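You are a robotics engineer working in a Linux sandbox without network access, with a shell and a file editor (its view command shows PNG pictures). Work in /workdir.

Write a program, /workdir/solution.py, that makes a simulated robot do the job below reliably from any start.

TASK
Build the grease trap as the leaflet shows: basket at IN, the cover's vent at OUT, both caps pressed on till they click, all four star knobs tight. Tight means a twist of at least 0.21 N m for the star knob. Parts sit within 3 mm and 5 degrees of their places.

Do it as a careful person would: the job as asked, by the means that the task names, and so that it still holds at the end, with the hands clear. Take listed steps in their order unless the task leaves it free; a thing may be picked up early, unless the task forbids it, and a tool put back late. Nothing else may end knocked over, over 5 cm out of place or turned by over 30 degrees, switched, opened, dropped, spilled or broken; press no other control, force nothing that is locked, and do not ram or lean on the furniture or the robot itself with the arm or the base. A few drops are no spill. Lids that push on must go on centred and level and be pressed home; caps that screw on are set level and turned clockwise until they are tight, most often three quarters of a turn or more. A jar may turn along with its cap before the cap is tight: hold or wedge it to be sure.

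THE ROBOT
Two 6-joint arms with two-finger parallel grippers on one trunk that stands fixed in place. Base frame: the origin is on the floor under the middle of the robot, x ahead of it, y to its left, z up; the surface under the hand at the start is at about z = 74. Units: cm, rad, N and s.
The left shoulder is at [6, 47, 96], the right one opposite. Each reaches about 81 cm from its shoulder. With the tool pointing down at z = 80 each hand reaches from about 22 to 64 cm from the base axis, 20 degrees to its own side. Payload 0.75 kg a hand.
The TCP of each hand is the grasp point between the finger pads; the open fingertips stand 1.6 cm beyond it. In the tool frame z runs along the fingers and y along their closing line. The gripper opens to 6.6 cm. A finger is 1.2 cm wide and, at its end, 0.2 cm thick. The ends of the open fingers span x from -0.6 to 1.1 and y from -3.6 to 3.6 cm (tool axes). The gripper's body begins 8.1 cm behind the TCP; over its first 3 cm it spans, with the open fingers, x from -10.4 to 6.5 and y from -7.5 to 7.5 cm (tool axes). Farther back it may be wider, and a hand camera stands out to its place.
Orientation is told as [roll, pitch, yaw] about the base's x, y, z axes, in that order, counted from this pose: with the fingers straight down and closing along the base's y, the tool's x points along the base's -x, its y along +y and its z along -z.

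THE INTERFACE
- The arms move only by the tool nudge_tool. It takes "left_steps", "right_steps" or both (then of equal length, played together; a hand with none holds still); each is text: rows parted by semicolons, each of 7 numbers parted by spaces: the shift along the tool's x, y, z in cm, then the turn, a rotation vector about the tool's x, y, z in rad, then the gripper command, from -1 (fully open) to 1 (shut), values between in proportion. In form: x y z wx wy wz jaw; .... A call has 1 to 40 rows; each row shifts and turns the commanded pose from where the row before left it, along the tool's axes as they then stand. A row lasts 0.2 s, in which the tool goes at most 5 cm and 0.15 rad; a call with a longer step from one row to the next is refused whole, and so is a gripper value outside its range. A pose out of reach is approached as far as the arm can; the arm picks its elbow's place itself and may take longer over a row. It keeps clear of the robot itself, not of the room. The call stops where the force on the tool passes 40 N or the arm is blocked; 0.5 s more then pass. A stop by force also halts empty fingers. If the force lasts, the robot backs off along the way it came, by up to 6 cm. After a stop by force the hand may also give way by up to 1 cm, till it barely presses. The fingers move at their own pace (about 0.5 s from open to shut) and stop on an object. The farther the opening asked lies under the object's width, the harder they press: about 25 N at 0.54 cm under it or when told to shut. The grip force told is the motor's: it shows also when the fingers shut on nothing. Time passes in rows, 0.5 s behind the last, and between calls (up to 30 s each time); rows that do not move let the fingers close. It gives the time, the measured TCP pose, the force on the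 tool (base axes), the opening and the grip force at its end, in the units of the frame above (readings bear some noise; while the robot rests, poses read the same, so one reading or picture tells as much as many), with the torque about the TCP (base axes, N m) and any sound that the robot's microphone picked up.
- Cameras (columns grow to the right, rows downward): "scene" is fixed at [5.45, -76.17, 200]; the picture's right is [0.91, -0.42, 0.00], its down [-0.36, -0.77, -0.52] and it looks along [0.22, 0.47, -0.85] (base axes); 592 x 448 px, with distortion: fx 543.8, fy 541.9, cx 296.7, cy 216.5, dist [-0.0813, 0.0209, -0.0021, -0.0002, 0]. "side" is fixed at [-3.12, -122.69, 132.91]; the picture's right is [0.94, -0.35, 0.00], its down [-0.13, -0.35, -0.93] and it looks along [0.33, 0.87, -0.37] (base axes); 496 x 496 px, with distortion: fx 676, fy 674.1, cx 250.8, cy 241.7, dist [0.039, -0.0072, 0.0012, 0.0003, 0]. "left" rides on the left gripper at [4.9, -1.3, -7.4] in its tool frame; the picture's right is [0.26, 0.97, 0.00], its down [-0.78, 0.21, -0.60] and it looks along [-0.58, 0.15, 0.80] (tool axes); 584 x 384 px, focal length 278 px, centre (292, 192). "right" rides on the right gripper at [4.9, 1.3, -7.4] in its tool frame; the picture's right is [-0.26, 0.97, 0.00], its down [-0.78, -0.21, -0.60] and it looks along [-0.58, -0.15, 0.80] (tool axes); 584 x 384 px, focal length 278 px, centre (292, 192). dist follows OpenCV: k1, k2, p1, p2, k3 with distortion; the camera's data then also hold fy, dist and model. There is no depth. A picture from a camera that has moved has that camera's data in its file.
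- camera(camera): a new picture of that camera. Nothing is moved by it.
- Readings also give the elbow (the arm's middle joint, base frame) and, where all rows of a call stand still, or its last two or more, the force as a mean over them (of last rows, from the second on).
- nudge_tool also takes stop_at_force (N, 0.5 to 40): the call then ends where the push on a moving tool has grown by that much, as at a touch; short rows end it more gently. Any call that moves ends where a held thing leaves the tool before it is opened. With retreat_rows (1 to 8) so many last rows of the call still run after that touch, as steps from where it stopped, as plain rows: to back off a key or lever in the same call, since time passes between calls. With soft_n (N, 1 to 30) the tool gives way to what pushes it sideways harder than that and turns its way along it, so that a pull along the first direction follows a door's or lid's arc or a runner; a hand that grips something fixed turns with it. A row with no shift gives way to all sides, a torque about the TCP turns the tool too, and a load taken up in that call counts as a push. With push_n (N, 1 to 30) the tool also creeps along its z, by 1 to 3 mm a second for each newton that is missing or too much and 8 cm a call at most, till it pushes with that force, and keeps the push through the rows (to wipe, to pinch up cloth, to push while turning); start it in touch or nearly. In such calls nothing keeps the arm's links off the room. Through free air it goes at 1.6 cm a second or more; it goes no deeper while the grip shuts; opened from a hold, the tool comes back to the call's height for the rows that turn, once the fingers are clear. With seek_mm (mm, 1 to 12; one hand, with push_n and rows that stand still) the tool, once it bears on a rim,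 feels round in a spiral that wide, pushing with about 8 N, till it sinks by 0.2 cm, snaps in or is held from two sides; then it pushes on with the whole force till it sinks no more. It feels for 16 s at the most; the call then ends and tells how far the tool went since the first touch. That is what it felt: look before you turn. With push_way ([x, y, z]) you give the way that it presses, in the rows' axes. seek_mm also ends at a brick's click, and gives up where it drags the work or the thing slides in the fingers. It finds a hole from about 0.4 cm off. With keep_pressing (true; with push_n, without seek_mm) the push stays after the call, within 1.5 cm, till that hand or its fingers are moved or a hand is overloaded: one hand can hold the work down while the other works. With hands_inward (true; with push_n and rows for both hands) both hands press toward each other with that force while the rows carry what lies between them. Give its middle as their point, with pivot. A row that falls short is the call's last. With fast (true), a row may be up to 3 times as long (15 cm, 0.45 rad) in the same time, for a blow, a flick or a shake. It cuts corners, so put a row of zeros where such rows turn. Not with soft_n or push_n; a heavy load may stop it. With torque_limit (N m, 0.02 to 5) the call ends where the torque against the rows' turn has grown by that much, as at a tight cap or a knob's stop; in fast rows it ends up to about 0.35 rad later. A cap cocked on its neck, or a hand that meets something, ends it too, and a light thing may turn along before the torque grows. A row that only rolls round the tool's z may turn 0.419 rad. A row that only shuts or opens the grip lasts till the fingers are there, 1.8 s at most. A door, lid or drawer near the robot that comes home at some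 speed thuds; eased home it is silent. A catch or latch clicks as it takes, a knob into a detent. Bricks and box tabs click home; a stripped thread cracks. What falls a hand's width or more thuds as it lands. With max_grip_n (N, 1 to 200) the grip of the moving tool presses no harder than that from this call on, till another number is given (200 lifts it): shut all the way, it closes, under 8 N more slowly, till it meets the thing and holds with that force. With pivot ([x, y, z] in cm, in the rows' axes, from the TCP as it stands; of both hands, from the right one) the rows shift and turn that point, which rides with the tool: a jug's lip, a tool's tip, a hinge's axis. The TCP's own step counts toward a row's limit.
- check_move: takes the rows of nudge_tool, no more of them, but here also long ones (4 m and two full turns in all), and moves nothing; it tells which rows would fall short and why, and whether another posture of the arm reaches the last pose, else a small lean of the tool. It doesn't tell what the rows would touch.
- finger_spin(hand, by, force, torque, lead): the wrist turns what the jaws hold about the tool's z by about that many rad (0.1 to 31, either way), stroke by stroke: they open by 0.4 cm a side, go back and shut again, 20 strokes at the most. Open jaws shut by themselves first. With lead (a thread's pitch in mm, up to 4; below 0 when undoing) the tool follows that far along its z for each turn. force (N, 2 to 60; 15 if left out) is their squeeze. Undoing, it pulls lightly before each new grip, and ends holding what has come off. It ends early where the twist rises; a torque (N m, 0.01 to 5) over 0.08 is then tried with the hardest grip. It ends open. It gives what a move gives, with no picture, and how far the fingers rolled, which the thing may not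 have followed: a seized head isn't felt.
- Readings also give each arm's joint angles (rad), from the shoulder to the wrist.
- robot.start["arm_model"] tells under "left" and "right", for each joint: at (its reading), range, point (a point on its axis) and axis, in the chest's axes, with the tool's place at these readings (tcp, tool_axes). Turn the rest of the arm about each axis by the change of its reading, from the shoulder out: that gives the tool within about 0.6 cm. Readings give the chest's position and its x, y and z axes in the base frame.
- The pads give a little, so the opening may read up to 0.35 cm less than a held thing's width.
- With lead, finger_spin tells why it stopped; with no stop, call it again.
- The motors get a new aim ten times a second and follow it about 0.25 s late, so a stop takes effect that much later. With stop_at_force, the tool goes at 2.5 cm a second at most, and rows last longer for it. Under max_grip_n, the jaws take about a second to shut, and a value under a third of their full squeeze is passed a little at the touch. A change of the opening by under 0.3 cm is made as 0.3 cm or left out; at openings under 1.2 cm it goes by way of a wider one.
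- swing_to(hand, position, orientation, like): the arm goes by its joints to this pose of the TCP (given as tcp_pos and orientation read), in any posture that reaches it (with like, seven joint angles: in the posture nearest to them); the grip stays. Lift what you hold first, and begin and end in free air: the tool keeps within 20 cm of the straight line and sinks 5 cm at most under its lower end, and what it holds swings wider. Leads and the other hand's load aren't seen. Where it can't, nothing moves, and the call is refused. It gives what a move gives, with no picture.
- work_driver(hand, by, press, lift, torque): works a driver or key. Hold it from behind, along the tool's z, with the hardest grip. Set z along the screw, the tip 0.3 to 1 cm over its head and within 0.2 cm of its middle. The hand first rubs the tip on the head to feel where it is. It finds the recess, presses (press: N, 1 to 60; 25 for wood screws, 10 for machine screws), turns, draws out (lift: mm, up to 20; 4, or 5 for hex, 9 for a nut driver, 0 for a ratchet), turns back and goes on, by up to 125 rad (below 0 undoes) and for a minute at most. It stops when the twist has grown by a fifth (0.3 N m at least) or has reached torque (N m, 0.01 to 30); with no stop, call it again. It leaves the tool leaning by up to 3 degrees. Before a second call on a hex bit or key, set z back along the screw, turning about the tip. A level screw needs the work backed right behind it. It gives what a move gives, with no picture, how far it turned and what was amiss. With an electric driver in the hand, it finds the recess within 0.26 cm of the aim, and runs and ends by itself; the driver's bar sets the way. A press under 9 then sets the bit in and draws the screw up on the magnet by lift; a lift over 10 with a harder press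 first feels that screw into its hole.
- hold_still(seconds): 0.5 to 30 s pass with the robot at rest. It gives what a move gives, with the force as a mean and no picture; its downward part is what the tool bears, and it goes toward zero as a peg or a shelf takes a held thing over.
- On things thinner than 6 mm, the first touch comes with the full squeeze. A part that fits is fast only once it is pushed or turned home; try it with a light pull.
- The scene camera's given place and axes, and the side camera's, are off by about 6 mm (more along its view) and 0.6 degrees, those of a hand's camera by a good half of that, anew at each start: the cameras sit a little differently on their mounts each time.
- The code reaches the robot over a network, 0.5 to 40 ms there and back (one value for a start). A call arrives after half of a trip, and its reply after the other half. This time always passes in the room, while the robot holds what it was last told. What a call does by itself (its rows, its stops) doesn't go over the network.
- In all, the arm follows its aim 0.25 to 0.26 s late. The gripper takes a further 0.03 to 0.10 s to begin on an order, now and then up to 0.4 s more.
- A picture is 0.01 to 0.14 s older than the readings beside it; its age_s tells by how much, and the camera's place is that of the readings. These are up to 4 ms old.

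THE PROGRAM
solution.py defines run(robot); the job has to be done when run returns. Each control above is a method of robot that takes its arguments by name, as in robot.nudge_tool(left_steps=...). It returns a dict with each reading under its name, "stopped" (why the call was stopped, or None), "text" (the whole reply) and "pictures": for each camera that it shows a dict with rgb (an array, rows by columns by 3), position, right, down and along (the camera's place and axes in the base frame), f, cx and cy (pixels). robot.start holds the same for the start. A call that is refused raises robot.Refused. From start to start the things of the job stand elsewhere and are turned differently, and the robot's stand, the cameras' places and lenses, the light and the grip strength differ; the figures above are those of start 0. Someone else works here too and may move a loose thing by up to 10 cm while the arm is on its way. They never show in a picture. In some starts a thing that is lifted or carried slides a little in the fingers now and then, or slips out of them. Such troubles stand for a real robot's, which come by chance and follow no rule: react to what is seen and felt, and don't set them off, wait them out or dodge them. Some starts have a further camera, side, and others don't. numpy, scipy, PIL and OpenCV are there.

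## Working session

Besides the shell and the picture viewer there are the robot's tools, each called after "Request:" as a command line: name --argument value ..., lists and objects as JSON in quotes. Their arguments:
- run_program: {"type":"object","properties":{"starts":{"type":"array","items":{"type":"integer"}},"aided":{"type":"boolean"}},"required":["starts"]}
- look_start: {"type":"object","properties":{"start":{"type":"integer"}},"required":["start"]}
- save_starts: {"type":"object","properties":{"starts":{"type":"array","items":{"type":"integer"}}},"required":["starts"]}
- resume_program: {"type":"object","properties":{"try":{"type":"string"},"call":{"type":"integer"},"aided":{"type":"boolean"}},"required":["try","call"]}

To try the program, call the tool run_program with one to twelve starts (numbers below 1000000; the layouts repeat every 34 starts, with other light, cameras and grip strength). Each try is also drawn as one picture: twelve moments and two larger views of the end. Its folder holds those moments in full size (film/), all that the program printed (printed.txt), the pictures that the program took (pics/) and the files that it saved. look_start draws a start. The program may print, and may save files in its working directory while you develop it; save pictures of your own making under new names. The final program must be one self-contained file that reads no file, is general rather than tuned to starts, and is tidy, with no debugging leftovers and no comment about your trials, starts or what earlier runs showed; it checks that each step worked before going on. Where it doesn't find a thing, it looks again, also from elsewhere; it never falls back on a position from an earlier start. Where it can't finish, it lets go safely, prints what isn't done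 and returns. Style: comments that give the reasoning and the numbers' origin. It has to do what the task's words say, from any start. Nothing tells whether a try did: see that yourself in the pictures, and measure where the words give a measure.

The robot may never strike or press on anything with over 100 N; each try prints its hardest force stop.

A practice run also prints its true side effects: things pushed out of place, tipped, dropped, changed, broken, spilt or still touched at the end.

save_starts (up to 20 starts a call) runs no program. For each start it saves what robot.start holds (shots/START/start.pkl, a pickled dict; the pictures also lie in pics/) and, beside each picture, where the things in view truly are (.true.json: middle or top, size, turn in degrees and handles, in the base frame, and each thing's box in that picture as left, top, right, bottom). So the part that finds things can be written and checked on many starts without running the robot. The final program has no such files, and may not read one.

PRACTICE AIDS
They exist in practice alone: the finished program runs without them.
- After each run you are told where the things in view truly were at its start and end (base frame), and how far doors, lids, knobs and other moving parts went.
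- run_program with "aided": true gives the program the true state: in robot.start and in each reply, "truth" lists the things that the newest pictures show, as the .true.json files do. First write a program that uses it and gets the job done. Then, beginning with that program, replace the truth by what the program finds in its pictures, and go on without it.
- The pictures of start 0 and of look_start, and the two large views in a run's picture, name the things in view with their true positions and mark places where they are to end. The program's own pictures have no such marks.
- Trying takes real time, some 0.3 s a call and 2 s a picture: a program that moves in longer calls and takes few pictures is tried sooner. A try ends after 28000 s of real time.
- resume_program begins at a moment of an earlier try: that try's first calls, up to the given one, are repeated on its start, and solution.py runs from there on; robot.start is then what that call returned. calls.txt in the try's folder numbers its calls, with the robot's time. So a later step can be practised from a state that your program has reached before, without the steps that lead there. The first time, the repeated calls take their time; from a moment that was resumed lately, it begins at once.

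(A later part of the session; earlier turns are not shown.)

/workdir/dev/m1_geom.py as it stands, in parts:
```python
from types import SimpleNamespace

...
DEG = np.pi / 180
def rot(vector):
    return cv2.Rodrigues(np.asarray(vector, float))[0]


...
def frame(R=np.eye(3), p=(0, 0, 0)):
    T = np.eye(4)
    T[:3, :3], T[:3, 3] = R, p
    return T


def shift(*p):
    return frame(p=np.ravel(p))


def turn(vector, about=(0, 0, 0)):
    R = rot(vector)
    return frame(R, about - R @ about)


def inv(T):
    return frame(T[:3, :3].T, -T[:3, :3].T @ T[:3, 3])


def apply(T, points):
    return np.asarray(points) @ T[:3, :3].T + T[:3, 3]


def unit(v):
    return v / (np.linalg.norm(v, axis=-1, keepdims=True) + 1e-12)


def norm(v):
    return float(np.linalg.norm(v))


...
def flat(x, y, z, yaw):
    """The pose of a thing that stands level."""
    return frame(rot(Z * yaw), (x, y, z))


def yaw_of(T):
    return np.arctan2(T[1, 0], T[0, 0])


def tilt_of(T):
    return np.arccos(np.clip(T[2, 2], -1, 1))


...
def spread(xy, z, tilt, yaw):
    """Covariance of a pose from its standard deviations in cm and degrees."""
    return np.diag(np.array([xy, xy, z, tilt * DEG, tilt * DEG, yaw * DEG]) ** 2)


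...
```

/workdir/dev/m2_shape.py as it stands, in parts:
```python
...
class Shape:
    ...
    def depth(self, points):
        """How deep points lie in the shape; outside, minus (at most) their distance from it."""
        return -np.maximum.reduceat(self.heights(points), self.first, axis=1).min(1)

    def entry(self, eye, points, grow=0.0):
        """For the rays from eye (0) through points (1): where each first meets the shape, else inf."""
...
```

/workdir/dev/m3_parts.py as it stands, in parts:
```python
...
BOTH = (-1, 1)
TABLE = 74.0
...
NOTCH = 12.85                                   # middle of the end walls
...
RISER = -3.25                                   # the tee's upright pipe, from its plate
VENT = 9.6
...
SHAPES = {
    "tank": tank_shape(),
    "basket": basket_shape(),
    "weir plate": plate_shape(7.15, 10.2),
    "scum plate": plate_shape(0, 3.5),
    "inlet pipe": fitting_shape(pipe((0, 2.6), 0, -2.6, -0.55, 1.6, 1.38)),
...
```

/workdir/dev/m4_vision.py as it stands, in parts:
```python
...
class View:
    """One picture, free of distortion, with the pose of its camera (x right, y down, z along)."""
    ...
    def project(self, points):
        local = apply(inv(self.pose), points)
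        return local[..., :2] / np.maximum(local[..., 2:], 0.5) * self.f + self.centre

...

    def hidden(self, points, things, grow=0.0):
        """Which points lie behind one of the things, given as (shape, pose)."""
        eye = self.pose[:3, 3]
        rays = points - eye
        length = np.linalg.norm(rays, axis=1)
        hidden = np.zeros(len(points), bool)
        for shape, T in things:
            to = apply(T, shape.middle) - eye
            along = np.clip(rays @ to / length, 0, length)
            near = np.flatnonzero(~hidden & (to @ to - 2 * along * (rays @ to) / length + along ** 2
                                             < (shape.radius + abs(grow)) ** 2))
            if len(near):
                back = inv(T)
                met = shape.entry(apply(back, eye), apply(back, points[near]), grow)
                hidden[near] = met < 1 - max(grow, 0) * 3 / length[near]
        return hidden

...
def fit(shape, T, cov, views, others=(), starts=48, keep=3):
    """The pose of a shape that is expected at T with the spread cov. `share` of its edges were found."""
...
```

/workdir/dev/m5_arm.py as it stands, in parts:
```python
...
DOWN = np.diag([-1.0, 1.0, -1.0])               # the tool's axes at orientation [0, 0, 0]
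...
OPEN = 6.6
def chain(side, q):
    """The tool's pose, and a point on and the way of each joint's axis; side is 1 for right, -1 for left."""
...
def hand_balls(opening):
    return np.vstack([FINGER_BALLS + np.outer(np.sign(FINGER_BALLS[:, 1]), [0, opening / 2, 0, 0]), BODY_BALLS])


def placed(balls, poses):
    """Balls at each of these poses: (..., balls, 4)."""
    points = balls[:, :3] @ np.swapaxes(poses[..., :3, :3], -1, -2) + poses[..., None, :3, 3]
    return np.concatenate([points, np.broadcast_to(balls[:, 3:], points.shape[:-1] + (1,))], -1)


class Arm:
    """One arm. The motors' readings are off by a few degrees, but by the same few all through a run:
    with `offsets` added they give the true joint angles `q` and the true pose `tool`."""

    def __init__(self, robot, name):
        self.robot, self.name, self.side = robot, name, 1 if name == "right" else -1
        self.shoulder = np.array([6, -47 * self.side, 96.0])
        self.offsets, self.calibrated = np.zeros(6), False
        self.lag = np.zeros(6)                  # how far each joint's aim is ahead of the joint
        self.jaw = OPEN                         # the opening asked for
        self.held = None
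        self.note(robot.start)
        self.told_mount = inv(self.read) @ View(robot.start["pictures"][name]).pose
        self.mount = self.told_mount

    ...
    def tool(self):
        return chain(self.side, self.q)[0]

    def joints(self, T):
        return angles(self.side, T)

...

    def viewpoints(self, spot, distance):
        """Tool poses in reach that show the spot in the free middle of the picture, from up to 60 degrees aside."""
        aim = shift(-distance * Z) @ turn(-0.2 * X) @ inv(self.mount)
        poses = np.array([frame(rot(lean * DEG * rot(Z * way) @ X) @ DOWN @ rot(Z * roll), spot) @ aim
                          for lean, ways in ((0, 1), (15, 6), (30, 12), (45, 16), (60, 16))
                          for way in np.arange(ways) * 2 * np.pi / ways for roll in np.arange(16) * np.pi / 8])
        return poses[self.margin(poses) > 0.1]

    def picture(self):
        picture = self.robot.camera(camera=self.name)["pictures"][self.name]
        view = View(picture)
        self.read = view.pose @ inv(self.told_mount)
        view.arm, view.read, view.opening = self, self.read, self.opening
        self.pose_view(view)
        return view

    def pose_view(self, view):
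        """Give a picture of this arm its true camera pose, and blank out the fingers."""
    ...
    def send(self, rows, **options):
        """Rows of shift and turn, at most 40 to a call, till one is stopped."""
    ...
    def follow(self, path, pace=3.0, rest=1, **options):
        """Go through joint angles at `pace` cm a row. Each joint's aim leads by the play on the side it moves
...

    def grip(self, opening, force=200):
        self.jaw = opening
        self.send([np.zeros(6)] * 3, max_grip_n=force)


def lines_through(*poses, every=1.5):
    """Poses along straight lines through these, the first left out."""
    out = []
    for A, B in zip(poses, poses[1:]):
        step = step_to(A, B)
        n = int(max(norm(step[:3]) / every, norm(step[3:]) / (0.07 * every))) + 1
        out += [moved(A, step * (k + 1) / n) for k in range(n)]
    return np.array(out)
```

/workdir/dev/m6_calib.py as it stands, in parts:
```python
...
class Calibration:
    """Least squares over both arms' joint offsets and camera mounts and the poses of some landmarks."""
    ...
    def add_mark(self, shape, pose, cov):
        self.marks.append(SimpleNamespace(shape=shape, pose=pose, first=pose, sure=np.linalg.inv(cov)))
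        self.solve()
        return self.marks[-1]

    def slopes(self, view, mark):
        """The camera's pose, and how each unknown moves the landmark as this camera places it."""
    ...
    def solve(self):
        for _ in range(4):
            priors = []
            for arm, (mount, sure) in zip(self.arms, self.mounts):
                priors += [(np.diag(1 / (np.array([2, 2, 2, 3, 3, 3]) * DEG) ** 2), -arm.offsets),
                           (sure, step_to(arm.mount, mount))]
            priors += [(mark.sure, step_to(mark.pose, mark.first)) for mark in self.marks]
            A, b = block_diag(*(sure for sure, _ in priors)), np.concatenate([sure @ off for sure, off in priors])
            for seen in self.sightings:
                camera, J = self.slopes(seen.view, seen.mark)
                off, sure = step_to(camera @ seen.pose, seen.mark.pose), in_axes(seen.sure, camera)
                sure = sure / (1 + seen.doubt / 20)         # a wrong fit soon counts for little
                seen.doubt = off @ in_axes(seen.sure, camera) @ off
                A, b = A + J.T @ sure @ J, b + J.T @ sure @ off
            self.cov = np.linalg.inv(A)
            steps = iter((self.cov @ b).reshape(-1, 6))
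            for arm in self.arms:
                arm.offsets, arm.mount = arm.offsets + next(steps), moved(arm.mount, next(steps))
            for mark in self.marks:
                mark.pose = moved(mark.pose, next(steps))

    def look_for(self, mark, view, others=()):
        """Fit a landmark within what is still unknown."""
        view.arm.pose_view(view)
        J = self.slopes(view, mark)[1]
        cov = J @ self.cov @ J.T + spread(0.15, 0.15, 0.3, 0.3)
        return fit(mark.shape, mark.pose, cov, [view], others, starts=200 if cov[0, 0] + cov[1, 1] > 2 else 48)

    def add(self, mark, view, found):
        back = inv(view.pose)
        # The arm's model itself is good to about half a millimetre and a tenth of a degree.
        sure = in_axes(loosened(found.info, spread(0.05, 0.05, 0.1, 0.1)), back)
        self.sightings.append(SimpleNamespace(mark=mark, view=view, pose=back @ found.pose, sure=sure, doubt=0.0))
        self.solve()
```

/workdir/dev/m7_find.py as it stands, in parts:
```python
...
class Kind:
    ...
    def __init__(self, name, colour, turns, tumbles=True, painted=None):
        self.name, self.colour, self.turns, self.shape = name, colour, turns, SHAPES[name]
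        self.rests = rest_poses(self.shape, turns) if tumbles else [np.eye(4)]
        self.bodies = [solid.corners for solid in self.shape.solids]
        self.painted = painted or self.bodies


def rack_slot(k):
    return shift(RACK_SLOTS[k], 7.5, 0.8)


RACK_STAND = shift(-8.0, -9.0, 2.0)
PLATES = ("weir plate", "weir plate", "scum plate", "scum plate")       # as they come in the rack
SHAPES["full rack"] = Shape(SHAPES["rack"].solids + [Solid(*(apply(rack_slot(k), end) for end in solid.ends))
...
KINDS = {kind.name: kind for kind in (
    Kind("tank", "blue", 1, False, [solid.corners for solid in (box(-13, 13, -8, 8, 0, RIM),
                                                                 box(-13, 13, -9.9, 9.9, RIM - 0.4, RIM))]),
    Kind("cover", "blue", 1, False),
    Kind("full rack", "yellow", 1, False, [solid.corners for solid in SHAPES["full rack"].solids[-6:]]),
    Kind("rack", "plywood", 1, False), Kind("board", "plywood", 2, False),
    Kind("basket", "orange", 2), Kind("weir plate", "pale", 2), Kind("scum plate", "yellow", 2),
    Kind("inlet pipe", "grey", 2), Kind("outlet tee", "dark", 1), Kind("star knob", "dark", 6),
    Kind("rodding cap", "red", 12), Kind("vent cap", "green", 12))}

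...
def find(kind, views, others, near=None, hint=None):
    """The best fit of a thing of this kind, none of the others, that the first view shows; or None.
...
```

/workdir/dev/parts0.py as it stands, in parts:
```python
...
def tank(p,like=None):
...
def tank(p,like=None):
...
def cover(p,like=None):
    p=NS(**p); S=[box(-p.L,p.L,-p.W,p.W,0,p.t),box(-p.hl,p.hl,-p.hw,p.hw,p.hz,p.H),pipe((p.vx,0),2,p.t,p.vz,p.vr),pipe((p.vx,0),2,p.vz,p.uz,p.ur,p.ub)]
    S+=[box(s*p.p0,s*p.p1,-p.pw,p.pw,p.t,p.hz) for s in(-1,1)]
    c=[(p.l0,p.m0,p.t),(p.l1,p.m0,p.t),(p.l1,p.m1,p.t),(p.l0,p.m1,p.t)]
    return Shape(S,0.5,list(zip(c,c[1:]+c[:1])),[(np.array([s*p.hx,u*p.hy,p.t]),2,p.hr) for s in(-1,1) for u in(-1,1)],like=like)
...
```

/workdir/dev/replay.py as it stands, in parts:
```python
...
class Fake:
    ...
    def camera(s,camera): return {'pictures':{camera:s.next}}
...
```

```bash
cd /workdir; export OMP_NUM_THREADS=1 OPENBLAS_NUM_THREADS=1; python - <<'E'
s=open('/workdir/dev/m5_arm.py').read()
a=s.index('    def viewpoints(self'); b=s.index('    def picture(self):')
s=s[:a]+'''    def viewpoints(self, spot, distance):
        """Tool poses in reach that show the spot between the fingertips, 11 degrees above the picture's middle."""
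        poses = shift(spot) @ GAZES @ shift(-distance * Z) @ turn(-0.2 * X) @ inv(self.mount)
        return poses[self.margin(poses) > 0.1]

    def balls(self, path):
        """The arm and what it holds, as balls, at each of these postures."""
        hand = hand_balls(self.opening if self.held else max(self.opening, self.jaw))
        if self.held:
            hand = np.vstack([hand, placed(self.held.kind.balls, self.hold)])
        tools, points, _ = zip(*(chain(self.side, q) for q in path))
        shares = np.linspace(0, 1, 5, endpoint=False)[:, None]
        links = [np.vstack([a + shares * (b - a) for a, b in (p[1:3], p[2:4])]) for p in points]
        return np.concatenate([placed(hand, np.array(tools)), np.pad(links, ((0, 0), (0, 0), (0, 1)),
                                                                     constant_values=4.0)], 1)

'''+s[b:]
s=s.replace('''class Arm:
''','''# Ways of looking: straight down and from up to 60 degrees aside, each in 16 rolls.
GAZES = np.array([frame(rot(lean * DEG * rot(Z * way) @ X) @ DOWN @ rot(Z * roll))
                  for lean, ways in ((0, 1), (15, 6), (30, 12), (45, 16), (60, 16))
                  for way in np.arange(ways) * 2 * np.pi / ways for roll in np.arange(16) * np.pi / 8])


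class Arm:
''',1)
s=s.replace("        self.held = None\n","        self.held = self.hold = None            # the thing in the fingers, and its pose in the tool's frame\n")
a=s.index('    def grip(self'); b=s.index('def lines_through')
s=s[:a]+'''    def grip(self, opening):
        self.jaw = opening
        self.send([np.zeros(6)] * 2)


'''+s[b:]
open('/workdir/dev/m5_arm.py','w').write(s)
s=open('/workdir/dev/m2_shape.py').read()
s=s.replace("""        return -np.maximum.reduceat(self.heights(points), self.first, axis=1).min(1)
""","""        return -np.concatenate([np.maximum.reduceat(self.heights(part), self.first, axis=1).min(1)
                                for part in np.array_split(points, len(points) // 2000 + 1)])
""")
open('/workdir/dev/m2_shape.py','w').write(s)
s=open('/workdir/dev/m7_find.py').read()
s=s.replace("""        self.painted = painted or self.bodies
""","""        self.painted = painted or self.bodies
        points = self.shape.points
        self.balls = np.pad(points[np.unique(np.floor(points / 1.2), axis=0, return_index=True)[1]], ((0, 0), (0, 1)))
""")
open('/workdir/dev/m7_find.py','w').write(s)
s=open('/workdir/dev/m6_calib.py').read()
s=s.replace("""        self.sightings.append(SimpleNamespace(mark=mark, view=view, pose=back @ found.pose, sure=sure, doubt=0.0))""","""        self.sightings.append(SimpleNamespace(mark=mark, arm=view.arm, read=view.read, pose=back @ found.pose,
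                                              sure=sure, doubt=0.0))""").replace("self.slopes(seen.view, seen.mark)","self.slopes(seen, seen.mark)")
open('/workdir/dev/m6_calib.py','w').write(s)
E
cat > dev/m8_world.py <<'E'
from m7_find import *
# ======================================================================================
# The world: where everything is, how to look at it, and how to get there without touching anything.
# ======================================================================================
PARKED = np.array([-0.9, -0.35, 2.0, 0, 1.3, 0])        # beside the table, out of the other arm's way
FARTHEST = 80.0                                         # the leaflet and the box of cloths stand beyond this x


class Setback(Exception):
    """A step went wrong in a way that another try may mend."""


class Thing:
    def __init__(self, name, pose):
        self.name, self.kind, self.shape, self.pose = name, KINDS[name], SHAPES[name], pose
        self.seat = None                        # its pose in the tank's frame, once it is built in

    @property
    def middle(self):
        return apply(self.pose, self.shape.middle)


class World:
    def __init__(self, robot):
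        self.robot = robot
        self.arms = self.left, self.right = Arm(robot, "left"), Arm(robot, "right")
        self.calibration = Calibration(self.arms)
        self.things, self.tank = [], None
        self.floor = TABLE + 18                 # till all has been seen, stay well above the tank's height

    def other(self, arm):
        return self.right if arm is self.left else self.left

    def named(self, *names):
        return [thing for thing in self.things if thing.name in names]

    def others(self, *without):
        """Shapes and poses of the things, but for these."""
        for arm in self.arms:
            if arm.held:
                arm.held.pose = arm.tool @ arm.hold
        return [(thing.shape, thing.pose) for thing in self.things if thing not in without]

    def set_tank(self, pose):
        self.tank.pose = pose
        for thing in self.things:
            if thing.seat is not None:
                thing.pose = pose @ thing.seat

    # ---- keeping clear ----

    def gaps(self, balls, things, floor=None):
        """How far each ball stays from the table and from these things, told up to 3 cm."""
        points, radii = balls[..., :3].reshape(-1, 3), balls[..., 3].ravel()
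        gaps = np.minimum(points[:, 2] - radii - (self.floor if floor is None else floor), 3.0)
        for shape, T in things:
            local = apply(inv(T), points)
            near = np.flatnonzero((np.abs(local - shape.middle) - shape.half).max(1) - radii < gaps)
            gaps[near] = np.minimum(gaps[near], -shape.depth(local[near]) - radii[near])
        return gaps.reshape(balls.shape[:-1])

    def room(self, arm, path):
        """The least gap at each posture. The other arm is given 2 cm more than the things."""
        balls, partner = arm.balls(path), self.other(arm)
        gaps = self.gaps(balls, self.others(arm.held)).min(1)
        return np.minimum(gaps, between(balls, partner.balls([partner.q])[0]) - 2)

    def route(self, arm, goal):
        """A free way by the joints to this posture, rising as little as it has to at either end; or None."""
        def raised(q, height):
            T = shift(height * Z) @ chain(arm.side, q)[0]
            inward = unit((arm.shoulder - T[:3, 3]) * [1, 1, 0])
            poses = np.array([shift(cm * inward) @ T for cm in range(25)])
            return arm.joints(poses[np.argmax(arm.margin(poses) > 0)]) if height else q

        start, best = arm.q, (-1.0, None)
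        for up, down in sorted(product((0, 4, 8, 13, 19), repeat=2), key=sum):
            corners = [start, raised(start, up), raised(goal, down), goal]
            path = np.vstack([start, *(np.linspace(a, b, int(np.abs((b - a) * [55, 55, 45, 20, 20, 8]).max() / 1.5) + 2)[1:]
                                       for a, b in zip(corners, corners[1:]))])
            balls = arm.balls(path)
            way = np.r_[0, np.cumsum(np.linalg.norm(np.diff(balls[..., :3], axis=0), axis=2).max(1))]
            gaps = self.room(arm, path)
            # The arm cuts corners by about 1 cm, so ask for 2.2; the ends may be tighter, and open up from there.
            needs = np.minimum(2.2, np.minimum(min(gaps[0], 0.7 * gaps[0]) + 0.08 * way,
                                               min(gaps[-1], 0.7 * gaps[-1]) + 0.08 * (way[-1] - way)))
            out = balls[..., 0].max(1)
            spare = min((gaps - needs).min(), max(FARTHEST, out[0] + 1, out[-1] + 1) - out.max())
            if spare > -0.05:
                return path[1:]
            if spare > best[0] and gaps[1:-1].min() > min(0.2, gaps[0], gaps[-1]):
                best = spare, path[1:]
        return best[1]

    def go(self, arm, goal):
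        """Take the arm to a posture or a pose of its tool."""
        goal = arm.joints(goal) if goal.ndim == 2 else goal
        path = self.route(arm, goal)
        if path is None and np.abs(self.other(arm).q - PARKED).max() > 0.2 and not self.other(arm).held:
            self.go(self.other(arm), PARKED)
            path = self.route(arm, goal)
        if path is None:
            raise Setback(f"no free way for the {arm.name} arm")
        if not arm.follow(path, pace=3.0 if arm.held else 4.0):
            raise Setback(f"the {arm.name} arm was stopped: {arm.reply['stopped']}")

    # ---- looking ----

    def picture(self, arm):
        view, partner = arm.picture(), self.other(arm)
        balls = partner.balls([partner.q])[0]
        view.blank_balls(balls[balls[:, 3] > 0] + [0, 0, 0, 0.15])
        return view

    def look(self, arm, spot, distance, cost, target=None, keep_off=None):
        """Go to the free viewpoint with the least cost(ways of looking, postures), and take a picture."""
        poses = arm.viewpoints(spot, distance)
        eyes, postures = (poses @ arm.mount)[:, :3, 3], arm.joints(poses)
        costs = cost(unit(spot - eyes), postures) + 0.25 * (np.abs(postures - arm.q) * [1, 1, 1, 1, 1, 0.4]).max(1)
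        costs += np.maximum(np.abs(postures[:, 3]) - 1.2, 0)            # the camera's cable side stays up
        for shape, T in self.others(target, self.other(arm).held):
            costs += 2 * (shape.entry_from(apply(inv(T), spot), apply(inv(T), eyes)) < 1)
        arm.jaw = OPEN
        for k in np.argsort(costs)[:150]:
            if (self.room(arm, postures[[k]])[0] > 2.0 and arm.balls(postures[[k]])[..., 0].max() < FARTHEST - 4
                    and (keep_off is None or between(arm.balls(postures[[k]]), keep_off)[0] > 4.5)):
                self.go(arm, postures[k])
                return self.picture(arm)
        raise Setback(f"the {arm.name} hand has no place to look from")

    def look_down(self, arm, spot, distance, target=None, unlike=None):
        """Look from above, or from 30 degrees aside of an earlier view, which tells the distance."""
        def cost(ways, _):
            lean = np.arccos(-ways[:, 2])
            if unlike is None:
                return lean
            return 0.6 * lean + 2 * np.maximum(0.55 - np.arccos(np.clip(ways @ unit(spot - unlike.pose[:3, 3]), -1, 1)), 0)
        return self.look(arm, spot, distance, cost, target)

    def sweep(self, arms, around):
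        """Pictures of the table by these arms, beginning with the parts of it that lie nearest to a point."""
        spots = [(arm, np.array([x, -arm.side * y, TABLE + 1])) for arm in arms
                 for x in (38, 60) for y in (3, 26, 50)]
        for arm, spot in sorted(spots, key=lambda entry: norm(entry[1] - around)):
            self.make_way(arm, spot)
            yield self.look_down(arm, spot, 40)

    def make_way(self, arm, spot):
        """Park the other arm if it is about this spot."""
        partner = self.other(arm)
        if not partner.held and norm((partner.tool[:3, 3] - spot)[:2]) < 42:
            self.go(partner, PARKED)

    # ---- the first look round ----

    def calibrate(self):
        """Find the tank, and let both arms look at it out of six postures that differ as much as they can."""
        for arm in self.arms:
            arm.follow(np.linspace(arm.q, PARKED, 12)[1:], pace=4.5)
        middle = np.array([48, 0, TABLE + 7])
        scene = View(self.robot.camera(camera="scene")["pictures"]["scene"])
        for view in concat([scene], self.sweep(self.arms, middle)):
            found = find(KINDS["tank"], [view], [])
            if found and found.share > 0.4:
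                break
        else:
            raise Setback("the tank is nowhere to be seen")
        mark = self.calibration.add_mark(SHAPES["tank"], level(found.pose), spread(2.5, 0.15, 0.1, 4))
        for arm in self.arms:
            used, seen = [], 0
            self.go(self.other(arm), PARKED)
            while seen < 6:
                def cost(ways, postures):
                    apart = [np.linalg.norm((postures - q) * [2, 2, 2, 1, 1.5, 0.7], axis=1) for q in used]
                    return np.arccos(-ways[:, 2]) - (np.min(apart, 0) if used else 0) + (np.abs(postures[:, 5]) > 2.2)

                view = self.look(arm, apply(mark.pose, 7 * Z), 37, cost)
                used.append(arm.q)
                found = self.calibration.look_for(mark, view)
                if len(self.calibration.sightings) < 2:             # from afar IN and OUT look alike
                    flipped = SimpleNamespace(**vars(mark))
                    mark.pose = mark.first = mark.pose @ turn(np.pi * Z)
                    other = self.calibration.look_for(mark, view)
                    if other and found and other.score > found.score and not self.calibration.sightings:
                        found = other
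                    else:
                        mark.pose, mark.first = flipped.pose, flipped.first
                if found and found.share > 0.36:
                    self.calibration.add(mark, view, found)
                    seen += 1
                elif found := find(KINDS["tank"], [view], []):      # it has been moved
                    mark = self.calibration.add_mark(SHAPES["tank"], level(found.pose), spread(2.5, 0.15, 0.1, 4))
                if len(used) > 14:
                    raise Setback(f"the {arm.name} camera does not make out the tank")
            arm.calibrated = True
        self.tank = Thing("tank", mark.pose)
        self.things = [self.tank]

    def survey(self, arm, names):
        """Look over this arm's side of the table till one thing has been found for each name."""
        views, names = [], list(names)
        for view in self.sweep([arm], np.array([45, -40 * arm.side, TABLE])):
            views.append(view)
            if len(views) < 4:
                continue
            for name in list(names):
                others = self.others()
                fits = [find(KINDS[name], [v], others) for v in views]
                for found in sorted(filter(None, fits), key=lambda f: -f.merit):
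                    found = fit(SHAPES[name], found.pose, spread(0.5, 0.5, 6, 5), views, others)
                    if found.share > 0.38:
                        self.add(name, found.pose, views)
                        names.remove(name)
                        break
            if not names:
                break
        return names

    def add(self, name, pose, views):
        if name != "full rack":
            self.things.append(Thing(name, level(pose) if name == "board" else pose))
            return
        rack = level(pose)
        new = [Thing("inlet pipe", rack @ RACK_STAND), *(Thing(n, rack @ rack_slot(k)) for k, n in enumerate(PLATES))]
        self.things += [Thing("rack", rack), *new]


def between(balls, fixed):
    """For each set of balls, its least gap to the fixed ones. The fingers' many small balls are thinned out."""
    balls, fixed = (b[..., (b.reshape(-1, *b.shape[-2:])[0, :, 3] > 1) | (np.arange(b.shape[-2]) % 5 == 0), :]
                    for b in (balls, fixed))
    apart = np.linalg.norm(balls[..., None, :3] - fixed[:, :3], axis=-1) - balls[..., None, 3] - fixed[:, 3]
    return apart.min((-1, -2))


def level(T):
    """The nearest pose that stands on the table."""
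    return flat(T[0, 3], T[1, 3], TABLE, yaw_of(T))
E
python - <<'E'
s=open('/workdir/dev/m4_vision.py').read()
s=s.replace('''    def hidden(self''','''    def blank_balls(self, balls):
        depth = (balls[:, :3] - self.pose[:3, 3]) @ self.pose[:3, 2]
        free = self.free.astype(np.uint8)
        for ball, pixel, z in zip(balls, self.project(balls[:, :3]), depth):
            if z > ball[3] + 1:
                cv2.circle(free, np.rint(pixel).astype(int).tolist(), int(self.f[0] * ball[3] / z) + 2, 0, -1)
        self.free = free > 0

    def hidden(self''')
open('/workdir/dev/m4_vision.py','w').write(s)
s=open('/workdir/dev/m8_world.py').read()
s=s.replace("shape.entry_from(","shape.entry(")
open('/workdir/dev/m8_world.py','w').write(s)
s=open('/workdir/dev/m1_geom.py').read()
s=s.replace("from types import","from itertools import chain as concat, product\nfrom types import")
open('/workdir/dev/m1_geom.py','w').write(s)
E
cat > dev/m9_plan.py <<'E'
from m8_world import *
# ======================================================================================
# Planning: which grasp serves both where a part lies and where it has to go, and where the tank should stand.
# ======================================================================================
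BACK = 4.5                                      # the hand comes in and leaves along its fingers, from this far


def pinches(points, closings, along, width, most, beyond=(0.0,), cost=0.0):
    """Grasps that close on a point along one of these axes. The fingers point `along`, leaned by up to `most`
    degrees round the closing axis, and the point lies so many cm beyond the TCP. The first of each is best."""
    grasps = []
    for point, closing, lean, depth, s in product(points, closings, np.arange(-most, most + 1, 7.5), beyond, BOTH):
        z = rot(closing * lean * DEG) @ along
        grasps.append((frame(np.c_[np.cross(s * closing, z), s * closing, z], point - depth * z), width,
                       cost + 0.06 * norm(np.subtract(point, points[0])) + 0.6 * abs(depth - beyond[0])))
    return grasps


def round_z(count, start=0.0):
    return [rot(Z * (start + k * np.pi / count)) @ X for k in range(count)]


class Grasps:
    """Tool poses in a part's frame, with the width that the fingers meet and what speaks against each."""

    def __init__(self, name, grasps, spare=1.5):
        poses, widths, costs = (np.array(column) for column in zip(*grasps))
        openings = np.minimum(widths + spare, OPEN)
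        balls = np.array([placed(hand_balls(opening), pose) for opening, pose in zip(openings, poses)])
        gaps = -SHAPES[name].depth(balls[..., :3].reshape(-1, 3)).reshape(len(poses), -1) - balls[..., 3]
        free = gaps.min(1) > 0.2                # the open hand has to fit round the part itself
        self.poses, self.widths, self.costs, self.openings, self.balls = (
            a[free] for a in (poses, widths, costs, openings, balls))


def plate_grasps(name, bar):
    """By the top edge; one that lies flat, across a bar at its side."""
    return Grasps(name, pinches([(0, y, 11.3) for y in (0, -2, 2, -4, 4)], [X], -Z, 0.4, 45, [0.2]), 1.4)


GRASPS = {
    "tank": Grasps("tank", [grasp for x, y in product(BOTH, BOTH)
                            for grasp in pinches([(x * NOTCH, y * 4.9, 11.6)], [X], -Z, 0.3, 30, [0.2])], 1.8),
    "basket": Grasps("basket", pinches([(0, y, 11.25) for y in (0, -2, 2)], [X], -Z, 1.2, 45, [0.3])
                     + pinches([(x, y, 5.2) for x in (-1.9, 1.9) for y in (-5.37, 5.37)], [Y], -Z, 0.25, 52.5,
                               [0.5], 1.0)),
    "weir plate": plate_grasps("weir plate", 8.7),
    "scum plate": plate_grasps("scum plate", 1.7),
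    "inlet pipe": Grasps("inlet pipe", pinches([(0, y, 5.5) for y in (0, -1, 1)], [X], -Z, 1.1, 45, [0.7, 1.0])
                         + pinches([(x, 0, 2.6) for x in (-1.8, 1.8)], [Y], -Z, 3.2, 180, [0.3, 0.9], 0.6)),
    "outlet tee": Grasps("outlet tee",
                         pinches([(RISER, 0, z) for z in (2.6, 3.6, 1.0)], [Y], -Z, 3.2, 180, [0.2, 0.8])
                         + pinches([(0, y, 5.5) for y in (0, -1.6, 1.6)], [X], -Z, 1.1, 90, [0.7])
                         + pinches([(RISER, 0, z) for z in (-1.0, -3.0)], round_z(8), -Z, 3.2, 180, [0.5], 0.3)),
    "rodding cap": Grasps("rodding cap", pinches([(0, 0, 1.55)], round_z(6), -Z, 3.66, 45, [0.9, 1.15])),
    "vent cap": Grasps("vent cap", pinches([(0, 0, 0.95)], round_z(6), -Z, 2.84, 45, [0.9, 1.1, 1.3])),
    "star knob": Grasps("star knob", pinches([(0, 0, 1.1)], round_z(3, np.pi / 6), -Z, 2.75, 45, [0.8, 1.0, 1.2])),
    "cover": Grasps("cover", pinches([(0.1, 0, 3.5)], [Y], -Z, 1.36, 45, [0.0])
                    + pinches([(VENT, 0, 1.4)], round_z(6), -Z, 2.04, 37.5, [1.15], 9.0)),
}


class Planner(World):
    def grasp_costs(self, arm, thing, poses, rise, chosen=None):
        """For a thing at each of these poses, the cost of each grasp as far as the arm's reach decides:
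        it has to come in along the fingers and to rise this far. Infinite where it cannot."""
        grasps = GRASPS[thing.name]
        tools = poses[:, None] @ grasps.poses[slice(None) if chosen is None else chosen]
        lean = np.arccos(np.clip(-tools[..., 2, 2], -1, 1))
        costs = np.full(lean.shape, np.inf)
        steep = lean < 58 * DEG
        tools = tools[steep]
        margin = np.min([arm.margin(T) for T in (tools, tools @ shift(-BACK * Z), shift(rise * Z) @ tools)], 0)
        costs[steep] = np.where(margin > 0.02, 0.9 * lean[steep] ** 2 + 2.5 * np.maximum(0.3 - margin, 0)
                                + 0.04 * np.abs(arm.joints(tools)[:, 5]), np.inf)
        return costs

    def crowding(self, thing, pose, chosen, others):
        """What it costs that the open hand comes near to other things in these grasps; infinite if it meets one."""
        grasps = GRASPS[thing.name]
        balls = placed(grasps.balls[chosen].reshape(-1, 4), pose).reshape(len(chosen), -1, 4)
        back = np.pad(-(pose @ grasps.poses[chosen])[:, None, :3, 2], ((0, 0), (0, 0), (0, 1)))
        gaps = self.gaps(np.concatenate([balls + cm * back for cm in (0, 1.5, BACK)], 1), others)
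        return np.where(gaps.min(1) > 0.08, 12 * (np.maximum(1 - gaps, 0) ** 2).mean(1), np.inf)

    def usable(self, arm, thing, poses, rise, chosen=None):
        """The whole cost of each grasp for the thing at each of these poses."""
        costs, others = self.grasp_costs(arm, thing, poses, rise, chosen), self.others(thing)
        index = np.arange(costs.shape[1]) if chosen is None else np.asarray(chosen)
        for pose, row in zip(poses, costs):
            reached = np.flatnonzero(np.isfinite(row))
            if len(reached):
                row[reached] += self.crowding(thing, pose, index[reached], others)
        return costs

    def rise_for(self, thing):
        """How far a thing has to be lifted to come free."""
        heights = np.arange(1.5, 15, 1.0)
        gaps = self.gaps(placed(thing.kind.balls, np.array([shift(h * Z) @ thing.pose for h in heights])),
                         self.others(thing)).min(1)
        return heights[np.argmax(gaps > min(0.9, gaps.max() - 0.01))]

    def plan(self, thing, goals, rise, arms):
        """The next move toward one of the goals: (arm, grasp, pose to put it at, whether that is a goal).
        Where no grasp serves at both ends, the part is first set down so that it can be taken anew."""
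        own = GRASPS[thing.name].costs
        takes = {arm: self.usable(arm, thing, thing.pose[None], self.rise_for(thing))[0] + own for arm in self.arms}
        puts = {arm: self.usable(arm, thing, goals, rise) for arm in arms}
        best = (np.inf,)
        for arm in arms:
            costs = takes[arm] + 1.5 * puts[arm]
            goal, grasp = np.unravel_index(np.argmin(costs), costs.shape)
            best = min(best, (costs[goal, grasp], arm, grasp, goals[goal], True), key=lambda plan: plan[0])
        if best[0] > 2.6:
            best = min(best, self.plan_stop(thing, takes, {arm: 1.5 * puts[arm].min(0) + own for arm in arms}),
                       key=lambda plan: plan[0])
        if best[0] > 8:
            raise Setback(f"no grasp reaches the {thing.name} and its place")
        return best[1:]

    def resting_places(self, thing):
        """Poses in which a thing would lie steadily, wholly on the table, on one board or on the cover."""
        kind, others = thing.kind, self.others(thing)
        rests = [rest for rest in kind.rests if abs(tilt_of(rest) - 58 * DEG) < 0.04 or abs(rest[2, 1]) > 0.9
                 ] if thing.name == "outlet tee" else [np.eye(4)]
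        turned = np.array([turn(Z * yaw) @ rest for rest in rests
                           for yaw in np.arange(0, 2 * np.pi / kind.turns - 0.01, np.pi / 6)])
        pitch = 3.0 if kind.shape.radius > 3 else 2.0
        poses = []
        for support in [None, *self.named("rack", "board"), *(c for c in self.named("cover") if c.seat is not None)]:
            if support:
                top = support.shape.solids[0].corners.max(0)
                cells = np.mgrid[-top[0]:top[0]:pitch, -top[1]:top[1]:pitch, top[2]:top[2] + 1]
                spots = apply(support.pose, cells.reshape(3, -1).T)
            else:
                spots = np.mgrid[25:62:pitch, -24:24:pitch, TABLE:TABLE + 1].reshape(3, -1).T
            for spot in spots:
                at = shift(spot) @ turned
                points = placed(kind.balls, at)[..., :3]
                feet = np.where(points[..., 2:] < spot[2] + 0.4, points, spot)
                inside = ((top[:2] - np.abs(apply(inv(support.pose), feet)[..., :2])).min(-1) if support
                          else self.on_table(feet))
                poses += list(at[inside.min(1) > 1.0])
        poses = np.array(poses)
        lifted = placed(kind.balls, shift(2.5 * Z) @ poses)
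        lifted[..., 2] = np.maximum(lifted[..., 2] - 2.5, poses[:, 2:3, 3] * 0 + lifted[..., 2].min(1, keepdims=True) - 1)
        return poses[self.gaps(lifted, others).min(1) > 1.3]

    def on_table(self, points):
        """How far points lie inside the part of the table that is known for sure: between the boards."""
        corners = np.vstack([apply(board.pose, board.shape.solids[0].corners) for board in self.named("rack", "board")])
        sides = ConvexHull(corners[:, :2]).equations
        return -(points[..., :2] @ sides[:, :2].T + sides[:, 2]).max(-1)

    def plan_stop(self, thing, takes, puts):
        """The best place to set a thing down between a grasp that takes it and one that builds it in."""
        places, best = self.resting_places(thing), (np.inf,)
        for first, second in product(takes, puts):
            pairs = [(arm, costs, np.argsort(costs)[:min(60, np.isfinite(costs).sum())])
                     for arm, costs in ((first, takes[first]), (second, puts[second]))]
            if not len(places) or not all(len(chosen) for _, _, chosen in pairs):
                continue
            hopes = sum((self.grasp_costs(arm, thing, places, 3.0, chosen) + costs[chosen]).min(1)
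                        for arm, costs, chosen in pairs) + 0.01 * np.linalg.norm(places[:, :3, 3] - thing.middle, axis=1)
            for k in np.argsort(hopes)[:40]:
                if hopes[k] + 1.0 < best[0]:
                    down, up = (self.usable(arm, thing, places[[k]], 3.0, chosen)[0] + costs[chosen]
                                for arm, costs, chosen in pairs)
                    best = min(best, (down.min() + up.min() + 1.0, first, pairs[0][2][np.argmin(down)], places[k], False),
                               key=lambda plan: plan[0])
        return best
E
cd dev; python -c "
import time; t=time.time()
from m9_plan import *
print(time.time()-t,{k:len(g.poses) for k,g in GRASPS.items()},{k:len(g.balls) for k,g in KINDS.items()})"
```

```text
1.5462446212768555 {'tank': 48, 'basket': 76, 'weir plate': 122, 'scum plate': 122, 'inlet pipe': 214, 'outlet tee': 1251, 'rodding cap': 312, 'vent cap': 468, 'star knob': 234, 'cover': 117} {'tank': 614, 'cover': 170, 'full rack': 616, 'rack': 432, 'board': 100, 'basket': 120, 'weir plate': 140, 'scum plate': 100, 'inlet pipe': 88, 'outlet tee': 112, 'star knob': 24, 'rodding cap': 28, 'vent cap': 24}
```

```bash
cd /workdir; ls; ls dev; wc -l dev/*.py; cat dev/m1_geom.py dev/m2_shape.py
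```

```text
dev
pics
runs
shots
solution.py
start0
tmp
__pycache__
base.py
lab.py
m1_geom.py
m2_shape.py
m3_parts.py
m4_vision.py
m5_arm.py
m6_calib.py
m7_find.py
m8_world.py
m9_plan.py
parfit.py
parts0.py
replay.py
show.py
   96 dev/base.py
   20 dev/lab.py
   92 dev/m1_geom.py
  108 dev/m2_shape.py
  105 dev/m3_parts.py
  209 dev/m4_vision.py
  242 dev/m5_arm.py
   78 dev/m6_calib.py
  172 dev/m7_find.py
  238 dev/m8_world.py
  171 dev/m9_plan.py
   42 dev/parfit.py
  159 dev/parts0.py
   16 dev/replay.py
   24 dev/show.py
 1772 total
from itertools import chain as concat, product
from types import SimpleNamespace

import cv2
import numpy as np
from scipy.linalg import block_diag
from scipy.ndimage import binary_fill_holes
from scipy.spatial import ConvexHull
from scipy.spatial.transform import Rotation

# ======================================================================================
# Rigid motions. A pose is a 4 x 4 matrix; lengths are in cm.
# ======================================================================================
X, Y, Z = np.eye(3)
DEG = np.pi / 180


def rot(vector):
    return cv2.Rodrigues(np.asarray(vector, float))[0]


def rotvec(R):
    return Rotation.from_matrix(R[:3, :3]).as_rotvec()


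def frame(R=np.eye(3), p=(0, 0, 0)):
    T = np.eye(4)
    T[:3, :3], T[:3, 3] = R, p
    return T


def shift(*p):
    return frame(p=np.ravel(p))


def turn(vector, about=(0, 0, 0)):
    R = rot(vector)
    return frame(R, about - R @ about)


def inv(T):
    return frame(T[:3, :3].T, -T[:3, :3].T @ T[:3, 3])


def apply(T, points):
    return np.asarray(points) @ T[:3, :3].T + T[:3, 3]


def unit(v):
    return v / (np.linalg.norm(v, axis=-1, keepdims=True) + 1e-12)


def norm(v):
    return float(np.linalg.norm(v))


def wrap(angle, period=2 * np.pi):
    return (angle + period / 2) % period - period / 2


def flat(x, y, z, yaw):
    """The pose of a thing that stands level."""
    return frame(rot(Z * yaw), (x, y, z))


def yaw_of(T):
    return np.arctan2(T[1, 0], T[0, 0])


def tilt_of(T):
    return np.arccos(np.clip(T[2, 2], -1, 1))


def moved(T, step):
    """T shifted by step[:3] and turned by step[3:] about its own origin, in the outer axes."""
    return frame(rot(step[3:]) @ T[:3, :3], T[:3, 3] + step[:3])


def step_to(A, B):
    """The step with moved(A, step) == B."""
    return np.r_[B[:3, 3] - A[:3, 3], rotvec(B[:3, :3] @ A[:3, :3].T)]


def spread(xy, z, tilt, yaw):
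    """Covariance of a pose from its standard deviations in cm and degrees."""
    return np.diag(np.array([xy, xy, z, tilt * DEG, tilt * DEG, yaw * DEG]) ** 2)


def in_axes(cov, R):
    """A pose covariance told along the columns of R, in the outer axes."""
    B = np.kron(np.eye(2), R[:3, :3])
    return B @ cov @ B.T
from m1_geom import *
# ======================================================================================
# Shapes: unions of convex solids, with the edges that a camera can see on them.
# ======================================================================================


class Solid:
    """The convex body between two outlines whose corners answer each other."""

    def __init__(self, a, b, drawn=True):
        a, b = self.ends = np.array(a, float), np.array(b, float)
        self.corners = np.vstack([a, b])
        planes = ConvexHull(self.corners).equations
        self.planes = planes[np.unique(planes.round(5) + 0.0, axis=0, return_index=True)[1]]
        self.lines = [*zip(a, b), *zip(a, np.roll(a, -1, 0)), *zip(b, np.roll(b, -1, 0))] if drawn else []
        self.rings, self.barrel = [], None


def prism(outline, axis, lo, hi, drawn=True):
    """An outline drawn out along x, y or z (0, 1, 2) and told in the other axes: (y, z), (z, x) or (x, y)."""
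    order = np.argsort([(axis + 1) % 3, (axis + 2) % 3, axis])
    return Solid(*(np.c_[outline, np.full(len(outline), h)][:, order] for h in (lo, hi)), drawn)


def box(x0, x1, y0, y1, z0, z1, drawn=True):
    return prism([(x0, y0), (x1, y0), (x1, y1), (x0, y1)], 2, z0, z1, drawn)


def pipe(middle, axis, lo, hi, radius, bore=None):
    """A round solid. It shows its end circles and, as the view has it, two lines of outline."""
    angles = np.arange(12) * np.pi / 6
    solid = prism(middle + radius * np.c_[np.cos(angles), np.sin(angles)], axis, lo, hi, drawn=False)
    ends = [end.mean(0) for end in solid.ends]
    solid.rings = [(end, axis, r) for end in ends for r in (radius, bore) if r]
    solid.barrel = (*ends, radius)
    return solid


class Shape:
    """Solids, and flat marks on them (lines and rings), sampled every `pitch` cm along their edges."""

    def __init__(self, solids, pitch, lines=(), rings=()):
        self.solids, self.pitch = solids, pitch
        self.planes = np.vstack([s.planes for s in solids]).astype(np.float32)
        self.first = np.cumsum([0] + [len(s.planes) for s in solids[:-1]])
        self.corners = np.vstack([s.corners for s in solids])
        self.middle = (self.corners.min(0) + self.corners.max(0)) / 2
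        self.half = np.ptp(self.corners, axis=0) / 2
        self.radius = np.linalg.norm(self.corners - self.middle, axis=1).max()
        self.barrels = [s.barrel for s in solids if s.barrel]
        edges = [line for s in solids for line in s.lines]
        lines = edges + list(lines)
        counts = [max(1, round(norm(np.subtract(b, a)) / pitch)) for a, b in lines]
        points, tangents = [], []
        for (a, b), n in zip(lines, counts):
            along = np.subtract(b, a)
            points.append(a + np.outer((np.arange(n) + 0.5) / n, along))
            tangents.append(np.tile(unit(along), (n, 1)))
        for middle, axis, radius in [ring for s in solids for ring in s.rings] + list(rings):
            u, v = np.eye(3)[[(axis + 1) % 3, (axis + 2) % 3]]
            angles = np.linspace(0, 2 * np.pi, 32 if radius > 0.6 else 10, endpoint=False)[:, None]
            points.append(middle + radius * (np.cos(angles) * u + np.sin(angles) * v))
            tangents.append(np.cos(angles) * v - np.sin(angles) * u)
        points, tangents = np.vstack(points), np.vstack(tangents)
        creases = self.find_creases(points, tangents, sum(counts[:len(edges)]))
        self.points, self.tangents = points[creases], tangents[creases]

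    def find_creases(self, points, tangents, count):
        """Where solids join flush or overlap, their edges are none of the whole shape."""
        u = unit(np.cross(tangents, [0.31, 0.57, 0.76]))
        v = np.cross(tangents, u)
        inside = sum((self.depth(points + 0.02 * (np.cos(a) * u + np.sin(a) * v)) > 0).astype(int)
                     for a in np.arange(24) * np.pi / 12 + 0.05)
        keep = (inside != 12) & (inside < 23)
        keep[count:] = inside[count:] < 23
        return keep

    def heights(self, points):
        return points.astype(np.float32) @ self.planes[:, :3].T + self.planes[:, 3]

    def depth(self, points):
        """How deep points lie in the shape; outside, minus (at most) their distance from it."""
        return -np.concatenate([np.maximum.reduceat(self.heights(part), self.first, axis=1).min(1)
                                for part in np.array_split(points, len(points) // 2000 + 1)])

    def entry(self, eye, points, grow=0.0):
        """For the rays from eye (0) through points (1): where each first meets the shape, else inf."""
        start = self.heights(eye[None]) - np.float32(grow)
        slope = (points - eye).astype(np.float32) @ self.planes[:, :3].T
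        slope[slope == 0] = 1e-9
        at = -start / slope
        enter = np.maximum.reduceat(np.where(slope < 0, at, 0), self.first, axis=1)
        leave = np.minimum.reduceat(np.where(slope > 0, at, np.inf), self.first, axis=1)
        return np.where(enter < leave, enter, np.inf).min(1)

    def edges(self, eye):
        """All edge samples and their tangents for a camera at eye, hidden ones included."""
        points, tangents = [self.points], [self.tangents]
        for a, b, radius in self.barrels:
            along = unit(b - a)
            out = eye - a - along * ((eye - a) @ along)
            cos = min(radius / (norm(out) + 1e-9), 1.0)
            n = max(2, round(norm(b - a) / self.pitch + 0.01))
            for sign in (-1, 1):
                side = radius * (cos * unit(out) + sign * np.sqrt(1 - cos * cos) * np.cross(along, unit(out)))
                points.append(a + side + np.outer((np.arange(n) + 0.5) / n, b - a))
                tangents.append(np.tile(along, (n, 1)))
        return np.vstack(points), np.vstack(tangents)
```

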